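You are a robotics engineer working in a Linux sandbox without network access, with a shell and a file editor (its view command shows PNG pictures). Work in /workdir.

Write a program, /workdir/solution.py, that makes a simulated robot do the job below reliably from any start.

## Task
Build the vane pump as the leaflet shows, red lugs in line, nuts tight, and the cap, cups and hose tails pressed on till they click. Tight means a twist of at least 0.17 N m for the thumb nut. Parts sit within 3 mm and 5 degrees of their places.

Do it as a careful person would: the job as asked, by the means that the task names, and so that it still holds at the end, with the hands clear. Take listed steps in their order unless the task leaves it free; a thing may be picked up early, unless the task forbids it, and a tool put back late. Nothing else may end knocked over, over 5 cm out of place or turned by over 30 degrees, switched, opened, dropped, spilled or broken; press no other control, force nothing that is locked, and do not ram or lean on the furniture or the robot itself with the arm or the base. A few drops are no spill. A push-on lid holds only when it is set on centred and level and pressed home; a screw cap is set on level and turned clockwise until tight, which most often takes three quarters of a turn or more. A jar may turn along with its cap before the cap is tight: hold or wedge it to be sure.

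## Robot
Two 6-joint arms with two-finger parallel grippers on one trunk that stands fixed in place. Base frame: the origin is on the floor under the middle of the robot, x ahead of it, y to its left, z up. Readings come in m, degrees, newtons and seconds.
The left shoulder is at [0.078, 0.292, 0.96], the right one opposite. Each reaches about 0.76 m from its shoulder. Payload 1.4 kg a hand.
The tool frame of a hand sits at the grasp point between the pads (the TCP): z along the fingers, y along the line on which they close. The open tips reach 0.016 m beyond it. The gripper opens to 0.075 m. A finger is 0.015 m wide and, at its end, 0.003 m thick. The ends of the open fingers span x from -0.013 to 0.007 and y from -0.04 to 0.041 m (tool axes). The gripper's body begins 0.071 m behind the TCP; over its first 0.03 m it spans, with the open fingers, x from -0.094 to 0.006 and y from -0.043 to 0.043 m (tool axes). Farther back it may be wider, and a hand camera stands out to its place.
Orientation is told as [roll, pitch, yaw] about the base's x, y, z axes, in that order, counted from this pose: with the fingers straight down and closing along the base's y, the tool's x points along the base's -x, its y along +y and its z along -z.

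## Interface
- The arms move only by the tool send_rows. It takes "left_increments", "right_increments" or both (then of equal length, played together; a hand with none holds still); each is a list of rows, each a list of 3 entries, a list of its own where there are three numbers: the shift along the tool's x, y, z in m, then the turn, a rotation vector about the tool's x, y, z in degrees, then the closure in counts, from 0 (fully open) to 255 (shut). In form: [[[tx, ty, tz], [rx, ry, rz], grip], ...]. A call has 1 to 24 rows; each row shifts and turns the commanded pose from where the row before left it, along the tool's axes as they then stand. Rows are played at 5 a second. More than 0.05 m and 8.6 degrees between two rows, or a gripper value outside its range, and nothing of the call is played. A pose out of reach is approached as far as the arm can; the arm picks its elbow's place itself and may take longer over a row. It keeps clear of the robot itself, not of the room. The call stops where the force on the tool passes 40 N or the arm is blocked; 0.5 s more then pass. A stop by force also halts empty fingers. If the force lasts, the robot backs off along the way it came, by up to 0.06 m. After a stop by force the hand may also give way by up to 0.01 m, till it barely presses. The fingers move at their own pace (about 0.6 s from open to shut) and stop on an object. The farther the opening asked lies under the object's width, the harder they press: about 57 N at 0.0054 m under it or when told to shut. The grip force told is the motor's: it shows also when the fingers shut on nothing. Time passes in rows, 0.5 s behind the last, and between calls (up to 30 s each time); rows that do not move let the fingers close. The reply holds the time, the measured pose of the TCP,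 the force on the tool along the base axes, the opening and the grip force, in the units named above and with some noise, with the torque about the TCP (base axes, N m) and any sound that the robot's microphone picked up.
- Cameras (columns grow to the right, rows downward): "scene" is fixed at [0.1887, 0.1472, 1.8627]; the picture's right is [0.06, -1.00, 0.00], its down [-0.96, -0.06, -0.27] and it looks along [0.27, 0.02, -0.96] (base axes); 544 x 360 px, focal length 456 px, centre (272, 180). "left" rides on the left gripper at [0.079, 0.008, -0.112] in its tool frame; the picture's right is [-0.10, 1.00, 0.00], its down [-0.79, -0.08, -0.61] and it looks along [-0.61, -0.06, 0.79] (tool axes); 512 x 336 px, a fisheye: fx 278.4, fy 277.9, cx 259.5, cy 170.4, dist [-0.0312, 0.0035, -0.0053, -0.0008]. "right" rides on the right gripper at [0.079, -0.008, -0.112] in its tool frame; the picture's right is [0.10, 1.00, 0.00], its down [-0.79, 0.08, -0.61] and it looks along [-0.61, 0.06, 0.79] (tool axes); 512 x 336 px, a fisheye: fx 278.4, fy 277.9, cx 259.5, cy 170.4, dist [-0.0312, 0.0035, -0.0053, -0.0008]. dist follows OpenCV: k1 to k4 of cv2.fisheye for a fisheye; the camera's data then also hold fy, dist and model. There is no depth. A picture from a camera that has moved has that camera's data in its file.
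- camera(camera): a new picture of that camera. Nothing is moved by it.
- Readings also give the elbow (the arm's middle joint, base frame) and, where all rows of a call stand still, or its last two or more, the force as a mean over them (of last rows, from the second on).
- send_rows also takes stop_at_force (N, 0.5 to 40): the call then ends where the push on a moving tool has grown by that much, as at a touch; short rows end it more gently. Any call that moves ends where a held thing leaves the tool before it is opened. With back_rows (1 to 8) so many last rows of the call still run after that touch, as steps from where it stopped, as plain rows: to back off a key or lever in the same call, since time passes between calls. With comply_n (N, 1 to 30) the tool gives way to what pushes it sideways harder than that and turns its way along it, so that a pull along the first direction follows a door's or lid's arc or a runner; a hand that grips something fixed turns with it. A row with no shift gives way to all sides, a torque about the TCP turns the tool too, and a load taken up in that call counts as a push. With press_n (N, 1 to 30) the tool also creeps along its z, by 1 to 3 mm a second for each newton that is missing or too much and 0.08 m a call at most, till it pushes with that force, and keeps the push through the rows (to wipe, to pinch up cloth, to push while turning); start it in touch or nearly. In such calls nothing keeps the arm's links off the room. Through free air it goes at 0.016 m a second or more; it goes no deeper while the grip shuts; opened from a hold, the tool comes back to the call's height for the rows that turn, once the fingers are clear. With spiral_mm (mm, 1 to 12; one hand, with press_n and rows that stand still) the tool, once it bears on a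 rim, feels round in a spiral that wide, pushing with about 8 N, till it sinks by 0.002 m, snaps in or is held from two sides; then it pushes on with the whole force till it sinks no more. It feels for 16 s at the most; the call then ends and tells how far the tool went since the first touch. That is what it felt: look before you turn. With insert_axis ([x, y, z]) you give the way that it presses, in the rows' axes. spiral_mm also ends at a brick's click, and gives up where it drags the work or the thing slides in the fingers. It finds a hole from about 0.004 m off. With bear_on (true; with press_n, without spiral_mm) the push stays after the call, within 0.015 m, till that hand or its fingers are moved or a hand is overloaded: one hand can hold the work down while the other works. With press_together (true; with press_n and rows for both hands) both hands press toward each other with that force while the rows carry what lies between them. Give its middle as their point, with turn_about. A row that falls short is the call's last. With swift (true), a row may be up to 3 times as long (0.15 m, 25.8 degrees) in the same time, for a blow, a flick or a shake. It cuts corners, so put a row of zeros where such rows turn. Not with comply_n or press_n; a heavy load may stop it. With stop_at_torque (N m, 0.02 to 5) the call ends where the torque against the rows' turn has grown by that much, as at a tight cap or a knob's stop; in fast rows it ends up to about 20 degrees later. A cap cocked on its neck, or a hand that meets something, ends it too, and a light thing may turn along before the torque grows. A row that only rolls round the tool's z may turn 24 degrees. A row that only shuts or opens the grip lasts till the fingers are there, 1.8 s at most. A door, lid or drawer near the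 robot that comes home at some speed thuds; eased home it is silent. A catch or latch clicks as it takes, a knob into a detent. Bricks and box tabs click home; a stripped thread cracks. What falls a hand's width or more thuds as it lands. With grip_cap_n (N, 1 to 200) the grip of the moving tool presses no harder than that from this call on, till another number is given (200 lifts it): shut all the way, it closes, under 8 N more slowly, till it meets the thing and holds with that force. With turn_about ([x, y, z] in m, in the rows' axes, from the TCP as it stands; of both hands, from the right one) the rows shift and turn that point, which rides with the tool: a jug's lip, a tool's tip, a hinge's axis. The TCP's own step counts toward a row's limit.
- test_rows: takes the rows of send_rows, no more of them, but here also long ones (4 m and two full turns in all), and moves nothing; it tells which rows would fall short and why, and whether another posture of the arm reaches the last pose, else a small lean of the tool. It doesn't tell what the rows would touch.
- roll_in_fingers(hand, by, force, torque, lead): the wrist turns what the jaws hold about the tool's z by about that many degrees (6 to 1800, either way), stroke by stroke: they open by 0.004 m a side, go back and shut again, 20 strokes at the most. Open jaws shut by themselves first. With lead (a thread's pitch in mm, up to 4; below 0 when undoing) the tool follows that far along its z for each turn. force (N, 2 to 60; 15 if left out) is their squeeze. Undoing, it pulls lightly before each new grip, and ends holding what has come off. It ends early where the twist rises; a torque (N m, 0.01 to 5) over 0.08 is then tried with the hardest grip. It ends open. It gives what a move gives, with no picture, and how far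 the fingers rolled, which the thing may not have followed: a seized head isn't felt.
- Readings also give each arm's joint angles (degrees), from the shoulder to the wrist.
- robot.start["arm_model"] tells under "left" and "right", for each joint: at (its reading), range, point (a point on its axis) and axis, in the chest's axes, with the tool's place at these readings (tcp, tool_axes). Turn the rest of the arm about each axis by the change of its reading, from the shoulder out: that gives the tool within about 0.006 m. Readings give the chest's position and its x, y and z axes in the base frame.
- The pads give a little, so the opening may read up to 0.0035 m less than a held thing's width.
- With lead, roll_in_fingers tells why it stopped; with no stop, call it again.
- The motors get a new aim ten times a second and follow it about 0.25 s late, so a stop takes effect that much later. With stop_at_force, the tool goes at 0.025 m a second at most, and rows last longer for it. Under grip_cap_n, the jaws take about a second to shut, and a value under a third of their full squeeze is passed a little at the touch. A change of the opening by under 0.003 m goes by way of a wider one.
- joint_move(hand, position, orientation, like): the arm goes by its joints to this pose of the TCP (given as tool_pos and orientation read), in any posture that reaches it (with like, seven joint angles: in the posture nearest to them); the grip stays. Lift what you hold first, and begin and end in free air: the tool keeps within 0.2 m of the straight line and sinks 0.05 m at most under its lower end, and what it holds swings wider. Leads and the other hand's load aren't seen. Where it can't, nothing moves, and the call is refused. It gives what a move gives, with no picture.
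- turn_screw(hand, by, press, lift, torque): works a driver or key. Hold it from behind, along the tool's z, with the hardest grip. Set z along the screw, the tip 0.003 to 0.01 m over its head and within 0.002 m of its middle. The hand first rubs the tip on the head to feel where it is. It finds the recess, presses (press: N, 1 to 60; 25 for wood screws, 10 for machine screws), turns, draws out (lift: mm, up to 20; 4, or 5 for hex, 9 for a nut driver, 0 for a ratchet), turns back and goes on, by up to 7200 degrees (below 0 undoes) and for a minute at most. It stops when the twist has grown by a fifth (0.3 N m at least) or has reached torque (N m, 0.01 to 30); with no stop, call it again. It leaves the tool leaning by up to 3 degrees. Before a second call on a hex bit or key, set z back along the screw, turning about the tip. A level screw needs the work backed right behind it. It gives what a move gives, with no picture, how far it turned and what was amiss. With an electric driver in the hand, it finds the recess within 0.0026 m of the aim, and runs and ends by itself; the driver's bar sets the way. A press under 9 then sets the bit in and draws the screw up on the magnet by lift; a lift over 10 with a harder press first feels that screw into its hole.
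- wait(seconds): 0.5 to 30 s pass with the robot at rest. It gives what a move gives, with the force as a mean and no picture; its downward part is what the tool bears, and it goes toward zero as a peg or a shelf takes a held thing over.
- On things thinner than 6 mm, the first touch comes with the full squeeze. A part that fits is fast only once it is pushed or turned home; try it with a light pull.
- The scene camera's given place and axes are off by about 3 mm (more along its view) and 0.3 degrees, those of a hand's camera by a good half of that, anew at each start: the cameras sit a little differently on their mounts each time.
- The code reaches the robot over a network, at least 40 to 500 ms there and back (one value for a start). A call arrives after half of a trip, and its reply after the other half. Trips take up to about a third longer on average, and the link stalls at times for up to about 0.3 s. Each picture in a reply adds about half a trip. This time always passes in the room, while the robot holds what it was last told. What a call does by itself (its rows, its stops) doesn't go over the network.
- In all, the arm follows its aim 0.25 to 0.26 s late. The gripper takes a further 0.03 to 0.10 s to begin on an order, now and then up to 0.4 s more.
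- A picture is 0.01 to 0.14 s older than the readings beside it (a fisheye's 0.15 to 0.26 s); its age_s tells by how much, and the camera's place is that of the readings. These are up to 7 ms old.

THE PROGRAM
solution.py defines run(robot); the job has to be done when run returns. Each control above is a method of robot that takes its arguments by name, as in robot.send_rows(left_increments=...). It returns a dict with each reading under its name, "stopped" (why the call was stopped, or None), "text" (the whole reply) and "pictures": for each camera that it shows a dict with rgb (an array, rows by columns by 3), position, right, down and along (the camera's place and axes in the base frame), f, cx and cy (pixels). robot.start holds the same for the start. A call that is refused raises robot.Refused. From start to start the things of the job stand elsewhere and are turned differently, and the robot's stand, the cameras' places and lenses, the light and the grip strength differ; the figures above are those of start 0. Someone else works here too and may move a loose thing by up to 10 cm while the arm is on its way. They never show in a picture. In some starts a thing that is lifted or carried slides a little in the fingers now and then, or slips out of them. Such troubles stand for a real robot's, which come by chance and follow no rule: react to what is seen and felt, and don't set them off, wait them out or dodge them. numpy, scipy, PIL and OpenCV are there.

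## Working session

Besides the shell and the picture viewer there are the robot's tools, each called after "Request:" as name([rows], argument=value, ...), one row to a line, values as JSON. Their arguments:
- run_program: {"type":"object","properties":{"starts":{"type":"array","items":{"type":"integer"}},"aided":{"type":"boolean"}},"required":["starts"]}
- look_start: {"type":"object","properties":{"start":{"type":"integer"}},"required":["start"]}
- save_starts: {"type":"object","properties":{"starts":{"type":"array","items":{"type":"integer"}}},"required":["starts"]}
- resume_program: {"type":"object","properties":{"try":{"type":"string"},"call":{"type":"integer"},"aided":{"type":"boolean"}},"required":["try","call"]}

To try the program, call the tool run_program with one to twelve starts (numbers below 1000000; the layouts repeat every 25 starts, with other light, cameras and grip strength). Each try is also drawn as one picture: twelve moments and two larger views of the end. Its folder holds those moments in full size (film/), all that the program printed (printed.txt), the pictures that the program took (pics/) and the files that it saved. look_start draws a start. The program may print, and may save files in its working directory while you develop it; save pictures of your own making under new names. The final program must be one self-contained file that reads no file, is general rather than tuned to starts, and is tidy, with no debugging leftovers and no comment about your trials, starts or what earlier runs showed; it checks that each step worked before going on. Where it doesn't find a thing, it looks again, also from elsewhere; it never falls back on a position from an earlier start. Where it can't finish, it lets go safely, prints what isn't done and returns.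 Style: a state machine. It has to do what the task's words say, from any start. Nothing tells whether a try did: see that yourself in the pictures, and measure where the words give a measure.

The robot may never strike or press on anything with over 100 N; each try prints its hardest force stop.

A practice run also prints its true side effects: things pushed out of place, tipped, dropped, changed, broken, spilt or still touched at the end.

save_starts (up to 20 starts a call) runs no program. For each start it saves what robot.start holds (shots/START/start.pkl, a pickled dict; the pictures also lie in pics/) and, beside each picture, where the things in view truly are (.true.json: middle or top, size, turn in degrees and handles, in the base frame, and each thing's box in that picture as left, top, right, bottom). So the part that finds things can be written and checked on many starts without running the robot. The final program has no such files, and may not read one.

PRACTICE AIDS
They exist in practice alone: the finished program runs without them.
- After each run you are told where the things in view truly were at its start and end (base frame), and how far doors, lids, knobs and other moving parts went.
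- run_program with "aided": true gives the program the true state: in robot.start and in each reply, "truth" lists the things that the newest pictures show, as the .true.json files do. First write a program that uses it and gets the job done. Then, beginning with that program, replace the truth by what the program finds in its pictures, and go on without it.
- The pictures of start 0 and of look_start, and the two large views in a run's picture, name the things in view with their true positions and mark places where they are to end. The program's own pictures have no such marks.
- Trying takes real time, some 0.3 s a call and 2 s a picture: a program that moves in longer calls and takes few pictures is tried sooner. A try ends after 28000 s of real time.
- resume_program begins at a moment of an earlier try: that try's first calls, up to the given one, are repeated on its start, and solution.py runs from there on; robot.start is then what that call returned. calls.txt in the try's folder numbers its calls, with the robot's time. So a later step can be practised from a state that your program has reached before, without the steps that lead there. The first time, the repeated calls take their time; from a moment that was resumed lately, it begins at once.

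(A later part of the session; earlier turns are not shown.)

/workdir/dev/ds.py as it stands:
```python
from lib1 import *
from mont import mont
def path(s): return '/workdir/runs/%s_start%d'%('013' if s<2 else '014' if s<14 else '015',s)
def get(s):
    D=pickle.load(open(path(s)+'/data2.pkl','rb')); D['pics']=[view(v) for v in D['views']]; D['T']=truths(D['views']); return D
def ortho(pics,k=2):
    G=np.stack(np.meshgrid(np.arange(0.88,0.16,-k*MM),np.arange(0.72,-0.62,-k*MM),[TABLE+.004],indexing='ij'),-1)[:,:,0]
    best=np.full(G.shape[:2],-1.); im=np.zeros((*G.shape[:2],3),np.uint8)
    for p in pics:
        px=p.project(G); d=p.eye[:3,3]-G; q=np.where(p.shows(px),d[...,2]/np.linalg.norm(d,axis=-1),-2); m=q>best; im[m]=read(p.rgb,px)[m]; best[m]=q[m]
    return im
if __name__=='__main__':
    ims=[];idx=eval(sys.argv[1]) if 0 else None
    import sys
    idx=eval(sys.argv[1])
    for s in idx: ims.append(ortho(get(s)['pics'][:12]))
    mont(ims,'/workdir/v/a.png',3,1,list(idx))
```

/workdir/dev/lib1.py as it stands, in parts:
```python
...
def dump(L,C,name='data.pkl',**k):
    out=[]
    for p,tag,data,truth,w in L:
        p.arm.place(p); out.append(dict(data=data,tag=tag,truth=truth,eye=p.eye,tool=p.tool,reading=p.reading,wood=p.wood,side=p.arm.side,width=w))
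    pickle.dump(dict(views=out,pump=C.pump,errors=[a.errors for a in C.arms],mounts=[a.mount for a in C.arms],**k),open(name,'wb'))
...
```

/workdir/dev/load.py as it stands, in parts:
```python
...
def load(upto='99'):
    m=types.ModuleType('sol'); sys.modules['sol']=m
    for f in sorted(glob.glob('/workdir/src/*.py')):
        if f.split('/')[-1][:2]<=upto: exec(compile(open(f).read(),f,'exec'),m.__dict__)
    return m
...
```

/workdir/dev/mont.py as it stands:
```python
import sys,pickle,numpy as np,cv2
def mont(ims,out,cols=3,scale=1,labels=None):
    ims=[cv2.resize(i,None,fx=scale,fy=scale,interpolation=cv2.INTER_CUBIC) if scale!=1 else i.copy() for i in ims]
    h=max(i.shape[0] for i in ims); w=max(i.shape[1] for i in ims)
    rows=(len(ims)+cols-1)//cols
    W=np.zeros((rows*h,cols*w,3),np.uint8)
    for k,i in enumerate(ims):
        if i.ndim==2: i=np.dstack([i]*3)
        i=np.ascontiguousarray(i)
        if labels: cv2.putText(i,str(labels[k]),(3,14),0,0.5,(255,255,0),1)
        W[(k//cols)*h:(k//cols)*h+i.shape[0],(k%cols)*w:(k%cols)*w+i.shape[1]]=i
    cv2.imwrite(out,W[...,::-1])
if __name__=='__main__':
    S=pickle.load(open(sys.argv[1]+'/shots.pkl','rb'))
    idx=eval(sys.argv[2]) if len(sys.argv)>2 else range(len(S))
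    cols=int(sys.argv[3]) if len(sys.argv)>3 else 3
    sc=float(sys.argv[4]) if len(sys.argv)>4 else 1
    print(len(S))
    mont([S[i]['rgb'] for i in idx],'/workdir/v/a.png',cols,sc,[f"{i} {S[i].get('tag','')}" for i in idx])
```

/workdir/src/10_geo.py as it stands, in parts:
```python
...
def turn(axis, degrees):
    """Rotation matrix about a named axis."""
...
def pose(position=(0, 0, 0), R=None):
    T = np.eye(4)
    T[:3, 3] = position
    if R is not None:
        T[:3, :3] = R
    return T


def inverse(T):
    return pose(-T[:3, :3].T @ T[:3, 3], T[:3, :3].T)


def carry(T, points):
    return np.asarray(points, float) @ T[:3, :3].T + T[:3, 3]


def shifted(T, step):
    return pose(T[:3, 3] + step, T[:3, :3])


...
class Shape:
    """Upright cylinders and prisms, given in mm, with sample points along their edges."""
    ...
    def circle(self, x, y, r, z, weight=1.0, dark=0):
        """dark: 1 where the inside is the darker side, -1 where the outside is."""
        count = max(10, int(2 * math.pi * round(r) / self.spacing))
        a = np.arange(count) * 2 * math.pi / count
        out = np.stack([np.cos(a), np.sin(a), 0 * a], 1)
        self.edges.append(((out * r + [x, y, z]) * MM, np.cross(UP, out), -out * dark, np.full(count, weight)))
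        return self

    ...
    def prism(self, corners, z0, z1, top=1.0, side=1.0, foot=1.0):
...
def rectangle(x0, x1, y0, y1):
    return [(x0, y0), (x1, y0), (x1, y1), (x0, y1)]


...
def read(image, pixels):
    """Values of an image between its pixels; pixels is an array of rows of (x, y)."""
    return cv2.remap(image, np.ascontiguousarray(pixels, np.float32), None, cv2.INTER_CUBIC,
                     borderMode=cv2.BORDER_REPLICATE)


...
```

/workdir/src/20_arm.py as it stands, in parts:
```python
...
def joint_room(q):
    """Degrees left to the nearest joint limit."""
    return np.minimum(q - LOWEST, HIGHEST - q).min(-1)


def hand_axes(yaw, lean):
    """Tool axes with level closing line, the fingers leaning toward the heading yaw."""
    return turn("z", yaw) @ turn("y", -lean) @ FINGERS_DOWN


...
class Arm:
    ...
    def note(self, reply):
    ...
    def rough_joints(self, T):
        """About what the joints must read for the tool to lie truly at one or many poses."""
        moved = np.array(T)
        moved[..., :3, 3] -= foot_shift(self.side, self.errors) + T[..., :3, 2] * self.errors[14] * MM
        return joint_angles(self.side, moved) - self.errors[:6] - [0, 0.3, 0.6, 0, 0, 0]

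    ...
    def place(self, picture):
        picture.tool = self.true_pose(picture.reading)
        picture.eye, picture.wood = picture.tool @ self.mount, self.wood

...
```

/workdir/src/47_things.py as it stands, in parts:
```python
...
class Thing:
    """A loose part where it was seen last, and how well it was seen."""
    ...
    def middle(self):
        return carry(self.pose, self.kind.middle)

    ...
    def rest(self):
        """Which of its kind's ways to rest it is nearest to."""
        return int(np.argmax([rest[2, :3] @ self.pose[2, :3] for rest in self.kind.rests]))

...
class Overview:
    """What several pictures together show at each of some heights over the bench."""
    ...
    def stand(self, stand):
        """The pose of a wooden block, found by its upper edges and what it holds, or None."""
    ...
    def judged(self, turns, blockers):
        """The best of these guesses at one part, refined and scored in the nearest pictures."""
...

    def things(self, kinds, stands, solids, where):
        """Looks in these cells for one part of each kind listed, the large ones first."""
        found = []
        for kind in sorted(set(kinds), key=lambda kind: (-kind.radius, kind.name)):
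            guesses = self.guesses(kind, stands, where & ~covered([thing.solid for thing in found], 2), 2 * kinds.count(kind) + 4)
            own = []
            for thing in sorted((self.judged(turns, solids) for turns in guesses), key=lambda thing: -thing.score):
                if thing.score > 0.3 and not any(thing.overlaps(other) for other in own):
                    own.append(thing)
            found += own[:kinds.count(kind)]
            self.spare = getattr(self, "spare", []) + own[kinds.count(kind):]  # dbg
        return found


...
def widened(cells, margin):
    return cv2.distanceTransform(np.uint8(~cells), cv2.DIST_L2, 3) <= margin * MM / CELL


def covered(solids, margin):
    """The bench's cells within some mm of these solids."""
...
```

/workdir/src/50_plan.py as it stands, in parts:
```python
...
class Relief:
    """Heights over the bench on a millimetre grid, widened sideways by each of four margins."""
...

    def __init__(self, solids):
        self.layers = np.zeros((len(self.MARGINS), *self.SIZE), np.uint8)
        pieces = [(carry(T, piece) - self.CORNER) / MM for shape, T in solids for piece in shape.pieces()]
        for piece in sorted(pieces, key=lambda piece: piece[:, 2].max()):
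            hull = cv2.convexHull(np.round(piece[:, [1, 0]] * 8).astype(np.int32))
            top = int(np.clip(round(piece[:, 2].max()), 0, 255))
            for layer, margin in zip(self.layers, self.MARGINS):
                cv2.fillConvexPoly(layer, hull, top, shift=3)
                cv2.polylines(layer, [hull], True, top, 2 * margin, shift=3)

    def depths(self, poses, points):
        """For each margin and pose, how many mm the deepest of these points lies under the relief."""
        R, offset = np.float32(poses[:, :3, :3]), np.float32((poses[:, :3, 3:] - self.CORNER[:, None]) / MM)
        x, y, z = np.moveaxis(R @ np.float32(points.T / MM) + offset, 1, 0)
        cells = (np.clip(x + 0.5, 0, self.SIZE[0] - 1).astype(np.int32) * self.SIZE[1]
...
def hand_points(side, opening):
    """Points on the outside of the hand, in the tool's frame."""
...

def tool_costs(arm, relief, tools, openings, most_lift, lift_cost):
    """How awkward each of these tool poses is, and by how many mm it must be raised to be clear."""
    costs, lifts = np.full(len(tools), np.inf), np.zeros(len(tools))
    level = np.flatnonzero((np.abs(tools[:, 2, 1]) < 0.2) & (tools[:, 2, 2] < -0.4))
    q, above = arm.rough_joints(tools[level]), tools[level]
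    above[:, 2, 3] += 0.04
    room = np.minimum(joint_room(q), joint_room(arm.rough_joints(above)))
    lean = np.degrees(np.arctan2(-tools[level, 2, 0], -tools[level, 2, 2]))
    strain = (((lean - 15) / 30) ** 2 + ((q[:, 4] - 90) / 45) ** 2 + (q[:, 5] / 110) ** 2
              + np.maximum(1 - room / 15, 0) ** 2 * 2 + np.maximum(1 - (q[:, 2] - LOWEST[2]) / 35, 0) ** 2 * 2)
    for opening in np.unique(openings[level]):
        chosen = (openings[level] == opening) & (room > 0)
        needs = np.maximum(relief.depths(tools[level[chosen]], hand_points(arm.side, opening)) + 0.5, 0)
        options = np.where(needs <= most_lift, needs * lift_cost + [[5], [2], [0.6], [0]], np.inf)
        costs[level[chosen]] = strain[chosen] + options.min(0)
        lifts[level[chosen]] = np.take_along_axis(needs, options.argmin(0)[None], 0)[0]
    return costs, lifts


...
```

```bash
cd /workdir
cat > src/35_seats.py <<'E'


# ---------------------------------------------------------------- the steps of the leaflet

class Seat:
    """A part's place on the pump and the way into it.

    On its way down the part has to find an opening at each of the heights in mouths; a peg goes into a hole, any
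    other part over a post. It enters tilted about a pivot, with one of the headings in lows as its lowest side, and
    may be wiggled about the upright by twist degrees. Where the fingers cannot follow, it glides the last drop mm."""

    def __init__(self, kind, place, mouths, tilt, drop, peg=False, hold=None, twist=0, pivots=None, lows=None):
        self.kind, self.place, self.tilt, self.drop, self.peg, self.hold = kind, place, tilt, drop, peg, hold
        self.mouths = [mouth - place[2, 3] / MM for mouth in mouths]
        self.twist, self.pivots, self.lows = twist, pivots or [place[:2, 3] / MM], lows


LID = HOUSING + 30
SEATS = [
    *(Seat(DOWEL, at(*hole, 40), [HOUSING], 8, 6, peg=True) for hole in DOWELS),
    Seat(ROTOR, at(SHAFT_X, 0, HOUSING), [SHAFT_TOP], 6, 12, twist=5),
    Seat(RING, at(0, 0, HOUSING), [STUD_TOP], 6, 18, twist=3, pivots=STUDS, lows=[0, 120, 240]),
    *(Seat(VANE, at(SHAFT_X, 0, HOUSING, a) @ at(19.8, 0, 0), [LID], 8, 18, peg=True, twist=2, lows=[a + 125, a - 125])
      for a in (0, 90, 180, 270)),
    Seat(PLATE, at(0, 0, LID), [SHAFT_TOP], 5, 5, twist=3, pivots=[(SHAFT_X, 0)]),
    *(Seat(NUT, at(*stud, LID + 8), [STUD_TOP], 8, 5, hold="thread") for stud in STUDS),
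    Seat(BEARING, at(SHAFT_X, 0, LID + 10.7), [SHAFT_TOP], 6, 11),
    Seat(CAP, at(SHAFT_X, 0, LID + 8), [LID + 19.7], 6, 0, hold="click"),
    *(Seat(FILTER, at(POST_X, y, POST_SEAT), [POST_TOP], 8, 8) for y in (WING, -WING)),
    *(Seat(CUP, at(POST_X, y, 23.4), [POST_SEAT + 26, POST_SEAT], 5, 0, hold="click") for y in (WING, -WING)),
    Seat(BLUE_TAIL, at(PORT_X, WING, 5.4), [DECK], 8, 0, peg=True, hold="click"),
    Seat(RED_TAIL, at(PORT_X, -WING, 5.4), [DECK], 8, 0, peg=True, hold="click"),
]
E
python - <<'E'
p='/workdir/src/50_plan.py'; s=open(p).read()
s=s.replace('''    def __init__(self, solids):
        self.layers = np.zeros((len(self.MARGINS), *self.SIZE), np.uint8)
        pieces = [(carry(T, piece) - self.CORNER) / MM for shape, T in solids for piece in shape.pieces()]
''','''    def __init__(self, solids, clutter):
        self.layers = np.zeros((len(self.MARGINS), *self.SIZE), np.uint8)
        pieces = [(carry(T, piece) - self.CORNER) / MM for shape, T in solids for piece in shape.pieces()]
''')
s=s.replace('''                cv2.polylines(layer, [hull], True, top, 2 * margin, shift=3)
''','''                cv2.polylines(layer, [hull], True, top, 2 * margin, shift=3)
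        onto = np.c_[np.eye(2) * CELL, (BENCH[0, 0] - self.CORNER)[1::-1]] / MM
        for layer, margin in zip(self.layers, self.MARGINS):
            wide = cv2.dilate(clutter, np.ones((2 * round(margin * MM / CELL) + 1,) * 2))
            np.maximum(layer, cv2.warpAffine(wide, onto, self.SIZE[::-1], borderMode=cv2.BORDER_REPLICATE), out=layer)
''')
a=s.index('def tool_costs')
s=s[:a]+'''def tool_costs(arm, relief, tools, openings, most_lift=0.0, lift_cost=0.0, rise=40):
    """How awkward each of these tool poses is, and by how many mm it must be raised to be clear."""
    costs, lifts = np.full(len(tools), np.inf), np.zeros(len(tools))
    level = np.flatnonzero((np.abs(tools[:, 2, 1]) < 0.2) & (tools[:, 2, 2] < -0.4))
    q, above = arm.rough_joints(tools[level]), tools[level]
    above[:, 2, 3] += rise * MM
    high = arm.rough_joints(above)
    room, bend = np.minimum(joint_room(q), joint_room(high)), np.minimum(q, high)[:, 2] - LOWEST[2]
    lean = np.degrees(np.arctan2(-tools[level, 2, 0], -tools[level, 2, 2]))
    across = np.maximum(-SIGN[arm.side] * tools[level, 1, 3] - 0.05, 0) / 0.1
    strain = (((lean - 15) / 30) ** 2 + ((q[:, 4] - 90) / 45) ** 2 + (q[:, 5] / 110) ** 2 + across ** 2
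              + np.maximum(1 - room / 15, 0) ** 2 * 2 + np.maximum(1 - bend / 35, 0) ** 2 * 2)
    openings = np.broadcast_to(openings, len(tools))[level]
    for opening in np.unique(openings):
        chosen = (openings == opening) & (room > 0)
        needs = np.maximum(relief.depths(tools[level[chosen]], hand_points(arm.side, opening)) + 1, 0)
        options = np.where(needs <= most_lift, needs * lift_cost + [[5], [2], [0.6], [0]], np.inf)
        costs[level[chosen]] = strain[chosen] + options.min(0)
        lifts[level[chosen]] = np.take_along_axis(needs, options.argmin(0)[None], 0)[0]
    return costs, lifts


# ---------------------------------------------------------------- what is where

PLATFORM = Shape().prism(rectangle(0, 165, -800, 800), 0, 140), pose(UP * TABLE)


class Bench:
    """The pump as far as it is built, the loose parts, and all else on the bench."""

    def __init__(self, calibration, pictures):
        self.calibration, self.fitted, self.things, self.stands = calibration, [], [], []
        overview = Overview(pictures, self.pump_solids())
        self.stands = [(stand, T) for stand in (HOLDER, RACK) if (T := overview.stand(stand)) is not None]
        self.bare = overview.bare | covered(self.solids(), 10)
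        self.top = ~widened(~widened(self.bare, 60), 57)
        self.find([seat.kind for seat in SEATS], overview)
        self.bare = (self.bare | covered(self.solids(), 25)) & self.top
        self.clutter = self.clutter_heights()

    def clutter_heights(self):
        """Whatever hides the wood may rise as a leaflet leans, or as a wall where no wood lies before it."""
        hidden = cv2.morphologyEx(np.uint8(~self.bare), cv2.MORPH_OPEN, np.ones((5, 5))) > 0
        rows = np.arange(len(hidden))[:, None]
        last_wood = np.maximum.accumulate(np.where(hidden, -1, rows))
        heights = np.where(hidden & (last_wood >= 0), 20 + 1.43 * (rows - last_wood) * CELL / MM, 0)
        return np.uint8(np.minimum(np.where(hidden.mean(0) > 0.95, 255, heights), 255))

    @property
    def pump(self):
        return self.calibration.pump

    def pump_solids(self, pump=None):
        pump = self.pump if pump is None else pump
        return [(BASE, pump)] + [(seat.kind.shape, pump @ seat.place) for seat in self.fitted]

    def solids(self, but=None):
        return (self.pump_solids() + [(stand.shape, T) for stand, T in self.stands]
                + [thing.solid for thing in self.things if thing is not but])

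    def relief(self, but=None):
        return Relief(self.solids(but) + [PLATFORM], self.clutter)

    def find(self, kinds, overview):
        """Adds such parts of these kinds as the overview shows away from all that is known."""
        known = covered(self.pump_solids()[:1] + [thing.solid for thing in self.things], 2)
        found = overview.things(kinds, self.stands, self.solids(), self.top & ~known, self.pump[:3, 3])
        self.things += found
        return found

    def spots(self, kind):
        """Free places at which a part can be set down."""
        free = self.bare & ~covered(self.solids(), 0)
        room = cv2.distanceTransform(np.pad(np.uint8(free), 1), cv2.DIST_L2, 3)[1:-1, 1:-1] * CELL - kind.radius
        score = np.minimum(room, 0.06) - 0.05 * np.linalg.norm(BENCH[..., :2] - [0.38, 0], axis=-1)
        spots = []
        while len(spots) < 8 and (score := np.where(room > 0.03, score, -1)).max() > -1:
            spots.append(np.float64(BENCH[np.unravel_index(score.argmax(), score.shape)]))
            room[np.linalg.norm(BENCH - spots[-1], axis=-1) < 0.08] = 0
        return spots


# ---------------------------------------------------------------- choosing grasps

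def opening_for(width, gap):
    return np.minimum(np.round(width + 2 * gap), 75)


class Holds:
    """For each grasp of a part at pose T, the cost of the best of its like poses, that pose and the hand's lift."""

    def __init__(self, arm, relief, kind, T, grasps, openings, *limits):
        like = T @ kind.symmetries
        found = tool_costs(arm, relief, (like[:, None] @ grasps).reshape(-1, 4, 4), np.tile(openings, len(like)), *limits)
        costs, lifts = (values.reshape(len(like), -1) for values in found)
        best, each = costs.argmin(0), np.arange(len(grasps))
        self.costs, self.poses, self.lifts = costs[best, each], like[best], lifts[best, each]


class Route:
    """The easiest way of a part to its seat, if need be by setting it down and taking it anew."""

    EASY, REGRASP = 8.0, 4.0

    def __init__(self, arms, bench, seat):
        self.arms, self.bench, self.seat, self.kind, self.relief = arms, bench, seat, seat.kind, bench.relief()
        self.direct = np.array([self.at_seat(arm, self.kind.grasps, self.kind.widths).costs for arm in arms])

    def at_seat(self, arm, grasps, widths):
        return Holds(arm, self.relief, self.kind, self.bench.pump @ self.seat.place, grasps, opening_for(widths, 2.5),
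                     self.seat.drop, 0.1, self.seat.mouths[0] + 20)

    def at_rest(self, arm, relief, T, gap):
        most_lift = 4.0 if T[2, 2] ** 2 > 0.5 else 7.5
        return Holds(arm, relief, self.kind, T, self.kind.grasps, opening_for(self.kind.widths, gap), most_lift, 0.5)

    @functools.cached_property
    def stops(self):
        """Poses in which the part can be set down, the costs from there on, and with them those of each grasp."""
        poses = [pose(spot, turn("z", yaw)) @ rest for spot in self.bench.spots(self.kind) for rest in self.kind.rests
                 for yaw in range(0, self.kind.period or (1 if rest[2, 2] ** 2 > 0.5 else 360), 45)]
        costs = np.array([[self.at_rest(arm, self.relief, T, 9).costs for arm in self.arms] for T in poses])
        costs, onward = costs.reshape(-1, *self.direct.shape), self.direct
        for _ in range(3):
            values = (costs + onward).min((1, 2)) + self.REGRASP
            onward = np.minimum(self.direct, (costs + values[:, None, None]).min(0, initial=np.inf))
        return poses, values, onward

    def start(self):
        """The best part to fetch, with the arm, the tool's pose, the width gripped and the opening; or None."""
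        picks = []
        for thing in (thing for thing in self.bench.things if thing.kind is self.kind):
            relief = self.bench.relief(thing)
            picks += [(thing, k, gap, self.at_rest(arm, relief, thing.pose, gap), extra)
                      for k, arm in enumerate(self.arms) for gap, extra in ((9, 0), (4, 1.5))]
        totals = np.array([holds.costs + extra + self.direct[k] for _, k, _, holds, extra in picks])
        if totals.min() > self.EASY:
            totals = np.array([holds.costs + extra + self.stops[2][k] for _, k, _, holds, extra in picks])
        best, g = np.unravel_index(totals.argmin(), totals.shape)
        thing, k, gap, holds, _ = picks[best]
        self.note = (totals.min(), holds.costs[g], self.direct[k][g], holds.lifts[g])  # dbg
        if np.isinf(totals.min()):
            return None
        tool, width = shifted(holds.poses[g] @ self.kind.grasps[g], UP * holds.lifts[g] * MM), self.kind.widths[g]
        return thing, self.arms[k], tool, width, opening_for(width, gap)
'''
open(p,'w').write(s)
p='/workdir/src/47_things.py'; s=open(p).read()
s=s.replace('''    def things(self, kinds, stands, solids, where):
        """Looks in these cells for one part of each kind listed, the large ones first."""''','''    def things(self, kinds, stands, solids, where, around):
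        """Looks in these cells for one part of each kind listed, the large ones first, preferring those around a point."""''')
s=s.replace('''            own = []
            for thing in sorted((self.judged(turns, solids) for turns in guesses), key=lambda thing: -thing.score):''','''            own, judged = [], [self.judged(turns, solids) for turns in guesses]
            for thing in judged:
                thing.score -= max(math.dist(thing.middle, around) - 0.38, 0)
            for thing in sorted(judged, key=lambda thing: -thing.score):''')
open(p,'w').write(s)
E
cd dev; cat > b1.py <<'E'
from ds import *
import sys
class Cal: pass
for s in eval(sys.argv[1]):
    D=get(s); C=Cal(); C.pump=D['pump']; B=Bench(C,D['pics']); B.calibration=None
    B.things=[(t.kind.name,t.pose,t.score) for t in B.things]; B.stands=[(st is RACK,T) for st,T in B.stands]
    pickle.dump((B.__dict__,D['pump'],D['errors'],D['mounts']),open('../v/bench%d.pkl'%s,'wb')); print(s,len(B.things),'%.2f'%min(t[2] for t in B.things))
E
cat > b0.py <<'E'
from ds import *
KINDS={s.kind.name:s.kind for s in SEATS}
class Cal: pass
def bench(s):
    d,P,err,mounts=pickle.load(open('../v/bench%d.pkl'%s,'rb')); B=Bench.__new__(Bench); B.__dict__=d; B.calibration=Cal(); B.calibration.pump=P
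    B.things=[Thing(KINDS[n],T,sc) for n,T,sc in B.things]; B.stands=[(RACK if r else HOLDER,T) for r,T in B.stands]; arms=[]
    for side,e,m in zip(SIGN,err,mounts):
        a=Arm.__new__(Arm); a.side,a.errors,a.mount=side,e,m; arms.append(a)
    B.clutter=B.clutter_heights()
    return B,arms
if __name__=='__main__':
    ims=[]
    for s in range(25):
        B,arms=bench(s); im=cv2.applyColorMap(np.uint8(np.sqrt(B.relief().layers[0][100:950:3,100:1600:3]/255)*255),cv2.COLORMAP_TURBO)[...,::-1].copy()
        for p in B.spots(NUT): cv2.circle(im,(int((p[1]+.7)*1000/3),int((p[0]-.1)*1000/3)),3,(255,255,255),-1)
        ims.append(im[::-1,::-1].copy())
    mont(ims,'/workdir/v/a.png',5,0.8,list(range(25)))
E
export OMP_NUM_THREADS=1 OPENBLAS_NUM_THREADS=1; python b1.py 'range(0,25,2)' > ../v/l0.txt & python b1.py 'range(1,25,2)' > ../v/l1.txt; wait; cat ../v/l0.txt ../v/l1.txt | sort -n | tr '\n' ';'; python b0.py
```

```text
0 20 0.42;1 20 0.39;2 20 0.42;3 20 0.53;4 20 0.39;5 20 0.45;6 20 0.43;7 20 0.43;8 20 0.51;9 20 0.44;10 20 0.46;11 20 0.48;12 20 0.49;13 20 0.49;14 20 0.38;15 20 0.46;16 20 0.42;17 20 0.48;18 20 0.45;19 20 0.44;20 20 0.47;21 20 0.49;22 20 0.49;23 20 0.45;24 20 0.48;
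```

View /workdir/v/a.png

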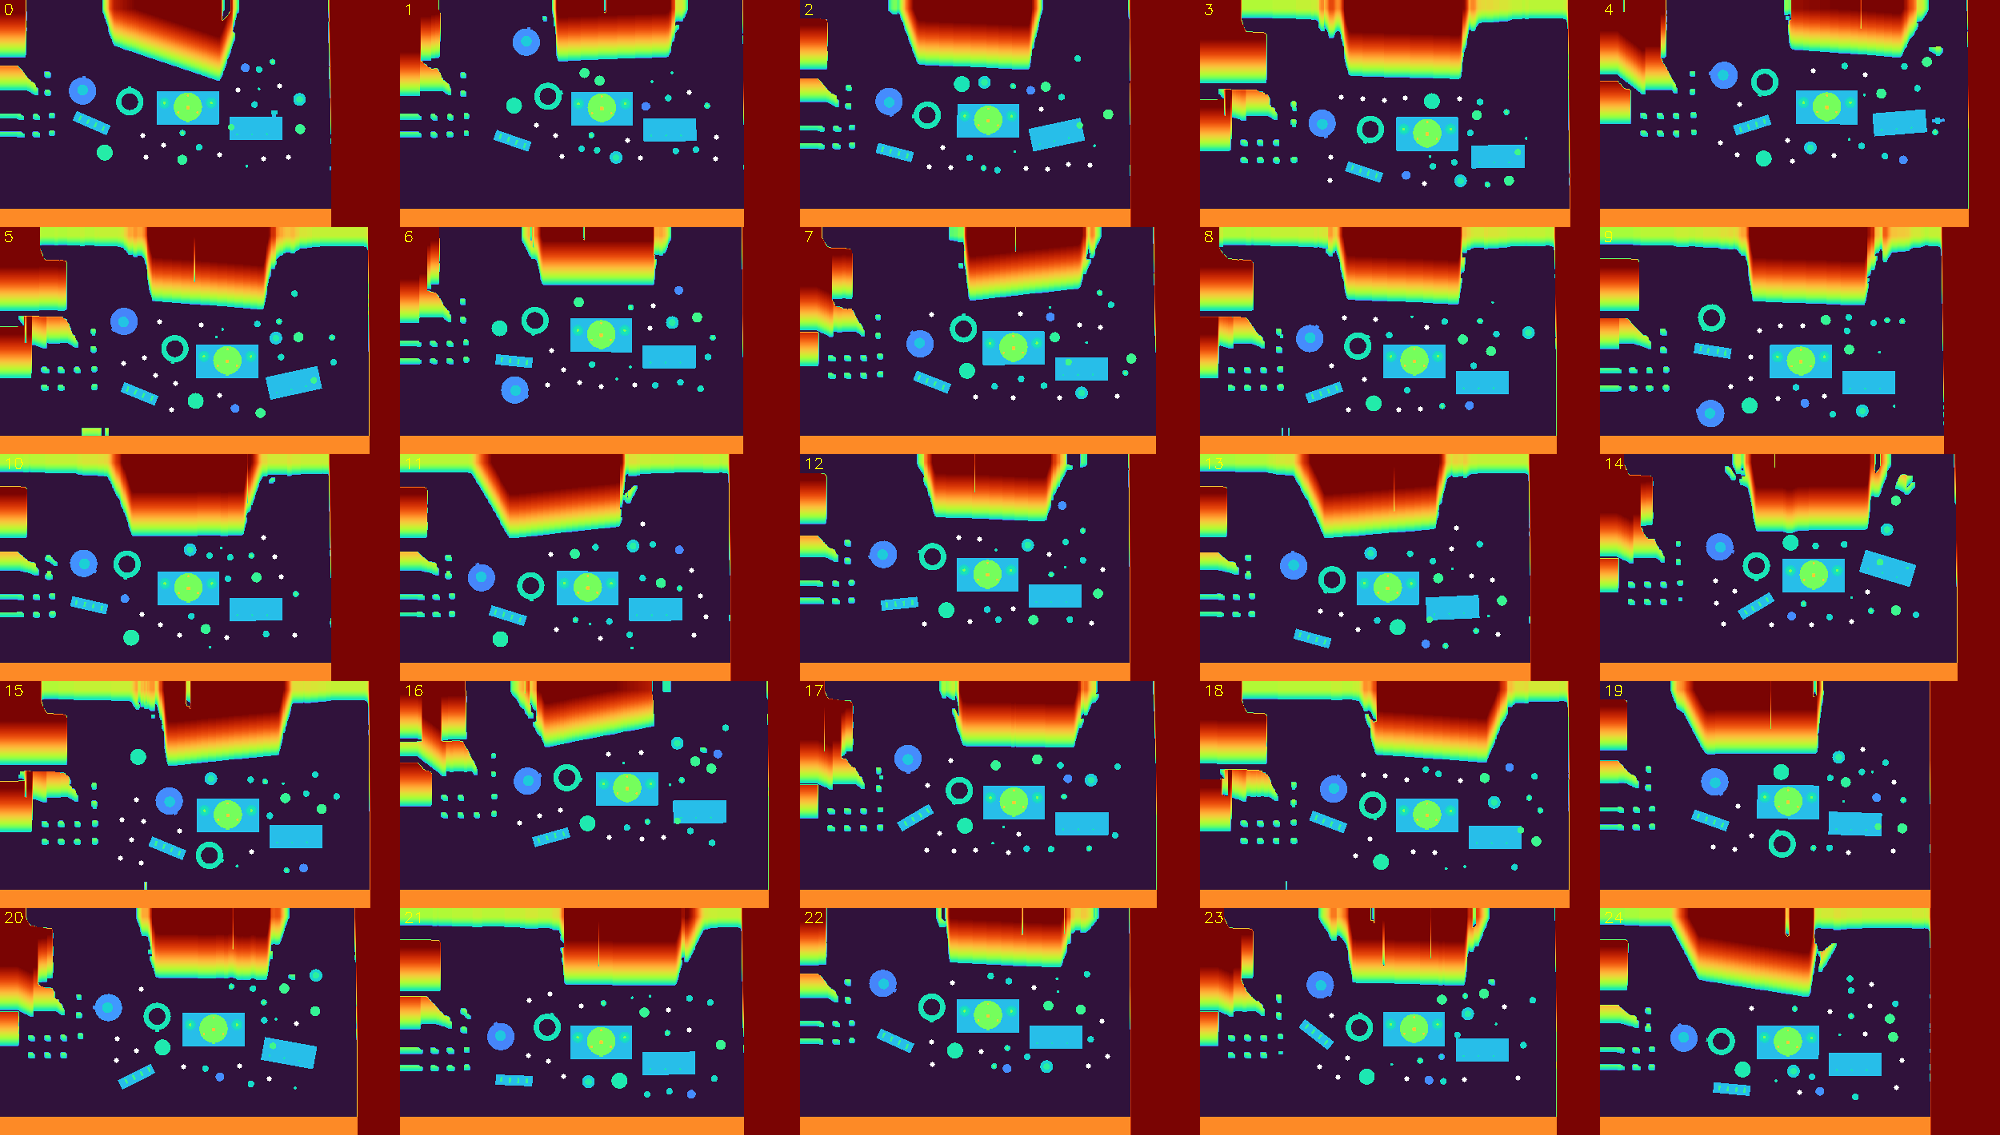

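```bash
cd /workdir; cat >> src/50_plan.py <<'E'

    def destination(self, arm, grasp, width):
        """Where to take a part that is held like this: its pose, the hand's lift, and whether that is its seat."""
        grasps, widths = grasp[None], np.array([width])
        options = [(self.at_seat(arm, grasps, widths), 0.0)]
        if options[0][0].costs[0] > self.EASY:
            options += [(Holds(arm, self.relief, self.kind, T, grasps, opening_for(widths, 4), 1.5), value)
                        for T, value in zip(*self.stops[:2])]
        totals = [holds.costs[0] + min(value, 99) for holds, value in options]
        holds = options[np.argmin(totals)][0]
        self.note = np.min(totals), totals[0]  # dbg
        return None if np.isinf(min(totals)) else (holds.poses[0], holds.lifts[0], holds is options[0][0])
E
cd dev; cat > b2.py <<'E'
from b0 import *
import sys
def short(k): return k.name.split()[-1 if 'tail' not in k.name else 0][:3]
for s in eval(sys.argv[1]):
    B,arms=bench(s); out=[]; t0=time.time()
    for seat in SEATS:
        for n in range(4):
            R=Route(arms,B,seat); st=R.start()
            if st is None:
                t=[t for t in B.things if t.kind is seat.kind][0]; out.append('%s:NONE(%d,%d;seat %.1f)'%(short(seat.kind),*(t.middle[:2]*1e3),R.direct.min())); B.things.remove(t); break
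            t,a,tool,w,op=st; note=R.note; B.things.remove(t); R.relief=B.relief(); lean=math.degrees(math.atan2(-tool[2,0],-tool[2,2]))
            d=R.destination(a,inverse(t.pose)@tool,w)
            if d is None: out.append('%s:NODEST'%short(seat.kind)); break
            if note[0]>6.5 or not d[2] or n: out.append('%s%s%d[%.1f+%.1f]%s'%(short(seat.kind),a.side[0].upper(),lean,note[1],R.note[1],'' if d[2] else '>'))
            if d[2]: break
            B.things.append(Thing(t.kind,d[0]))
        B.fitted.append(seat)
    print(s,'%.0fs'%(time.time()-t0),' '.join(out),flush=True)
E
export OMP_NUM_THREADS=1 OPENBLAS_NUM_THREADS=1; python b2.py 'range(0,25,2)' > ../v/l0.txt & python b2.py 'range(1,25,2)' > ../v/l1.txt; wait; cat ../v/l0.txt ../v/l1.txt | sort -n
```

```text
0 6s rinL10[0.3+inf]> rinL20[0.2+2.0] plaL50[4.4+3.0] nutR10[0.7+inf]> nutR-30[2.9+2.3] beaR50[3.2+3.2]
1 7s pinR40[0.7+inf]> pinL20[0.0+0.8] pla:NONE(792,324;seat 0.7) cupL50[7.1+4.4]
2 7s filR20[0.0+inf]> filL20[0.0+0.6] cupR10[0.0+inf]> cupL10[0.0+1.0]
3 5s 
4 8s vanL10[0.3+inf]> vanR29[0.3+4.0] vanL50[2.2+10.3] vanL10[0.4+inf]> vanR29[0.3+5.5] plaL40[0.8+inf]> plaR29[1.1+1.1] bluR20[1.1+inf]> bluL-40[5.1+1.4]
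5 5s vanL20[0.6+6.4]
6 5s vanL10[0.4+inf]> vanR40[0.7+5.7]
7 5s rinL40[1.0+inf]> rinL40[0.9+inf]> rinL20[0.3+2.4]
8 5s 
9 6s 
10 5s 
11 5s 
12 5s beaR50[5.9+3.5]
13 4s 
14 5s cupR50[2.5+5.0] cupR59[4.1+2.9]
15 5s 
16 7s pin:NONE(643,-40;seat 0.9) vanL10[0.2+inf]> vanR29[0.3+4.3] vanL50[2.7+9.4] vanL10[0.4+inf]> vanR29[0.3+6.8] fil:NONE(774,-422;seat 0.7)
17 5s 
18 5s 
19 5s 
20 5s vanL10[0.4+inf]> vanR20[0.0+3.9]
21 5s 
22 4s pinR29[0.6+inf]> pinL20[0.0+0.7] nut:NONE(676,15;seat 0.2) filR40[1.8+inf]> filL20[0.0+0.6] fil:NONE(695,83;seat 1.3)
23 5s nut:NONE(392,-107;seat 0.1) cupR50[1.4+5.4]
24 4s cupR10[0.0+inf]> cupL10[0.0+1.0]
```

```bash
cd /workdir/dev; cat > b3.py <<'E'
from b0 import *
cases=[(1,PLATE,0),(1,CUP,0),(12,BEARING,0),(14,CUP,0),(16,DOWEL,0),(16,FILTER,0),(22,NUT,0),(22,FILTER,0)]
ST={PLATE:17,CUP:36,BEARING:9,DOWEL:26,FILTER:24,NUT:22}
for s,kind,_ in cases:
  for built in (0,1):
    B,arms=bench(s)
    if built:
        for seat in SEATS:
            if seat.kind is kind: break
            B.fitted.append(seat); B.things.remove([t for t in B.things if t.kind is seat.kind][0])
    for t in [t for t in B.things if t.kind is kind and t.middle[0]>0.63]:
        R=B.relief(t); txt=[]
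        for roll in (0,15,30,45,60):
            best=None
            for a in arms:
                P=[(y,l,sg*roll) for y in np.arange(-90,91,5) for l in np.arange(20,71,2.5) for sg in (1,-1)]
                tools=np.array([pose(t.pose[:3,3]+UP*ST[kind]*MM,hand_axes(y,l)@turn('z',r))@pose(-PAD) for y,l,r in P])
                q=a.rough_joints(tools); up=tools.copy(); up[:,2,3]+=.03; ok=(np.minimum(joint_room(q),joint_room(a.rough_joints(up)))>0)
                if not ok.any(): continue
                d=R.depths(tools[ok],hand_points(a.side,opening_for(kind.widths[0],5))); P=np.array(P)[ok]
                for m in range(4):
                    k=d[m].argmin()
                    if m==0 or d[m,k]<0:
                        c=(m+1 if d[m,k]<0 else -d[m,k],a.side[0],P[k].tolist(),round(q[ok][k,2]),int((d[0]<0).sum()))
                        if best is None or c[0]>best[0]: best=c
            txt.append('r%d:%s'%(roll,best and '%.0f%s%s q%d n%d'%best))
        print(s,kind.name,(t.middle[:2]*1e3).round(),'built' if built else 'bare ',' '.join(txt))
E
python b3.py; python - <<'E'
import sys; sys.path.insert(0,'/workdir/dev')
import pickle,glob
d=pickle.load(open(glob.glob('/workdir/shots/*/start.pkl')[0],'rb')); print([j['range'] for j in d['arm_model']['left']['joints']] if 'joints' in d['arm_model']['left'] else d['arm_model']['left'])
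E
```

```text
1 end plate [792. 325.] bare  r0:-13l[-5.0, 60.0, 0.0] q29 n0 r15:-12l[-10.0, 60.0, 15.0] q31 n0 r30:-2l[-10.0, 57.5, 30.0] q27 n0 r45:-6l[-20.0, 57.5, 45.0] q31 n0 r60:-7l[-25.0, 55.0, 60.0] q27 n0
1 end plate [792. 325.] built r0:-13l[-5.0, 60.0, 0.0] q29 n0 r15:-12l[-10.0, 60.0, 15.0] q31 n0 r30:-2l[-10.0, 57.5, 30.0] q27 n0 r45:-6l[-20.0, 57.5, 45.0] q31 n0 r60:-7l[-25.0, 55.0, 60.0] q27 n0
1 filter cup [648.  50.] bare  r0:3l[-70.0, 45.0, 0.0] q33 n42 r15:4l[-85.0, 60.0, 15.0] q32 n41 r30:3l[-85.0, 52.5, 30.0] q32 n61 r45:3l[-50.0, 40.0, -45.0] q40 n64 r60:3l[-85.0, 65.0, 60.0] q60 n42
1 filter cup [677. 107.] bare  r0:4l[-40.0, 37.5, 0.0] q36 n150 r15:4l[-50.0, 37.5, 15.0] q34 n172 r30:4l[-50.0, 35.0, 30.0] q35 n207 r45:4l[-55.0, 32.5, 45.0] q33 n279 r60:4l[-55.0, 30.0, 60.0] q36 n307
1 filter cup [648.  50.] built r0:3l[-80.0, 57.5, 0.0] q34 n24 r15:2l[-85.0, 60.0, 15.0] q32 n3 r30:2l[-85.0, 60.0, 30.0] q44 n3 r45:2l[-85.0, 60.0, 45.0] q51 n16 r60:2l[-85.0, 65.0, 60.0] q60 n2
1 filter cup [677. 107.] built r0:4l[-40.0, 37.5, 0.0] q36 n198 r15:4l[-50.0, 37.5, 15.0] q34 n201 r30:4l[-50.0, 35.0, 30.0] q35 n206 r45:4l[-60.0, 35.0, 45.0] q37 n186 r60:4l[-70.0, 35.0, 60.0] q33 n148
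12 ball bearing [ 757. -185.] bare  r0:3r[20.0, 50.0, 0.0] q30 n4 r15:-4r[-10.0, 50.0, 15.0] q28 n0 r30:-7r[-5.0, 47.5, 30.0] q29 n0 r45:-10r[-20.0, 47.5, 45.0] q28 n0 r60:-10r[-20.0, 45.0, 60.0] q31 n0
12 ball bearing [ 757. -185.] built r0:3r[20.0, 50.0, 0.0] q30 n4 r15:-4r[-10.0, 50.0, 15.0] q28 n0 r30:-7r[-5.0, 47.5, 30.0] q29 n0 r45:-10r[-20.0, 47.5, 45.0] q28 n0 r60:-10r[-20.0, 45.0, 60.0] q31 n0
14 filter cup [ 776. -311.] bare  r0:4r[5.0, 55.0, 0.0] q37 n40 r15:4r[-5.0, 55.0, -15.0] q37 n47 r30:4r[0.0, 57.5, -30.0] q47 n72 r45:4r[-5.0, 50.0, 45.0] q29 n119 r60:4r[15.0, 47.5, -60.0] q32 n140
14 filter cup [ 776. -311.] built r0:4r[-15.0, 55.0, 0.0] q31 n54 r15:4r[-10.0, 52.5, 15.0] q28 n61 r30:4r[-15.0, 52.5, 30.0] q34 n80 r45:4r[-5.0, 50.0, 45.0] q29 n131 r60:4r[15.0, 47.5, -60.0] q32 n150
16 dowel pin [643. -40.] bare  r0:2l[-60.0, 52.5, 0.0] q35 n6 r15:3l[-65.0, 52.5, 15.0] q36 n16 r30:3l[-70.0, 50.0, 30.0] q28 n25 r45:4l[-50.0, 50.0, -45.0] q33 n27 r60:4l[-55.0, 52.5, -60.0] q31 n30
16 dowel pin [643. -40.] built r0:2l[-60.0, 52.5, 0.0] q35 n6 r15:3l[-65.0, 52.5, 15.0] q36 n16 r30:3l[-70.0, 50.0, 30.0] q28 n25 r45:4l[-50.0, 50.0, -45.0] q33 n27 r60:4l[-55.0, 52.5, -60.0] q31 n30
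16 felt filter [ 775. -422.] bare  r0:-12r[-5.0, 62.5, 0.0] q26 n0 r15:-12r[-10.0, 62.5, -15.0] q28 n0 r30:-5r[-10.0, 62.5, -30.0] q30 n0 r45:4r[-5.0, 60.0, -45.0] q29 n19 r60:4r[0.0, 57.5, -60.0] q30 n57
16 felt filter [ 775. -422.] built r0:-12r[-5.0, 62.5, 0.0] q26 n0 r15:-12r[-10.0, 62.5, -15.0] q28 n0 r30:-5r[-10.0, 62.5, -30.0] q30 n0 r45:4r[-5.0, 60.0, -45.0] q29 n19 r60:4r[0.0, 57.5, -60.0] q30 n59
22 thumb nut [676.  15.] bare  r0:4r[30.0, 52.5, 0.0] q35 n18 r15:4r[20.0, 52.5, -15.0] q33 n16 r30:4l[15.0, 50.0, -30.0] q34 n36 r45:4l[0.0, 42.5, -45.0] q38 n67 r60:4l[-40.0, 37.5, 60.0] q29 n71
22 thumb nut [676.  15.] built r0:4r[30.0, 52.5, 0.0] q35 n18 r15:4r[20.0, 52.5, -15.0] q33 n16 r30:4r[55.0, 52.5, -30.0] q29 n23 r45:4r[55.0, 50.0, -45.0] q31 n43 r60:4r[60.0, 50.0, -60.0] q36 n60
22 felt filter [695.  83.] bare  r0:4l[-50.0, 47.5, 0.0] q29 n20 r15:4l[-50.0, 45.0, 15.0] q29 n28 r30:4l[-50.0, 42.5, 30.0] q30 n51 r45:3l[-50.0, 40.0, 45.0] q32 n52 r60:4l[-10.0, 37.5, -60.0] q37 n63
22 felt filter [ 702. -277.] bare  r0:4r[10.0, 40.0, 0.0] q39 n140 r15:4r[5.0, 37.5, -15.0] q31 n163 r30:4r[-25.0, 37.5, 30.0] q32 n202 r45:4r[-25.0, 35.0, 45.0] q33 n289 r60:4r[-30.0, 32.5, 60.0] q32 n377
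22 felt filter [695.  83.] built r0:4l[-55.0, 50.0, 0.0] q29 n14 r15:4l[-55.0, 47.5, 15.0] q31 n18 r30:3l[-55.0, 45.0, 30.0] q34 n18 r45:-3l[-50.0, 40.0, 45.0] q32 n0 r60:-16l[-5.0, 37.5, -60.0] q39 n0
22 felt filter [ 702. -277.] built r0:4r[10.0, 40.0, 0.0] q39 n140 r15:4r[5.0, 37.5, -15.0] q31 n163 r30:4r[-25.0, 37.5, 30.0] q32 n202 r45:4r[-25.0, 35.0, 45.0] q33 n293 r60:4r[-30.0, 32.5, 60.0] q32 n382
{'at': [45.32, 19.92, 0.0, 74.54, 85.19, 90.31, 45.14], 'range': [[-148.0, 173.0], [-88.0, 118.0], [0.0, 0.0], [2.0, 175.0], [-88.0, 88.0], [2.0, 178.0], [-118.0, 118.0]], 'point': [[0.06, 0.3, -0.0409], [0.074, 0.2858, 0.0], [0.074, 0.2858, 0.0], [0.1373, 0.2218, 0.2482], [0.3123, 0.0448, 0.289], [0.3404, 0.0164, 0.2152], [0.3129, 0.0445, 0.1797]], 'axis': [[0.0, 0.0, -1.0], [0.711, 0.7031, 0.0], [0.0, 0.0, 0.0], [0.711, 0.7031, 0.0], [0.711, 0.7031, 0.0], [0.7031, -0.711, 0.0062], [-0.0082, 0.0006, 1.0]], 'slides': [False, False, False, False, False, False, False], 'tcp': [0.27, 0.0446, 0.0483], 'tool_axes': [[-1.0, 0.0031, -0.0082], [0.0031, 1.0, -0.0005], [0.0082, -0.0006, -1.0]]}
```

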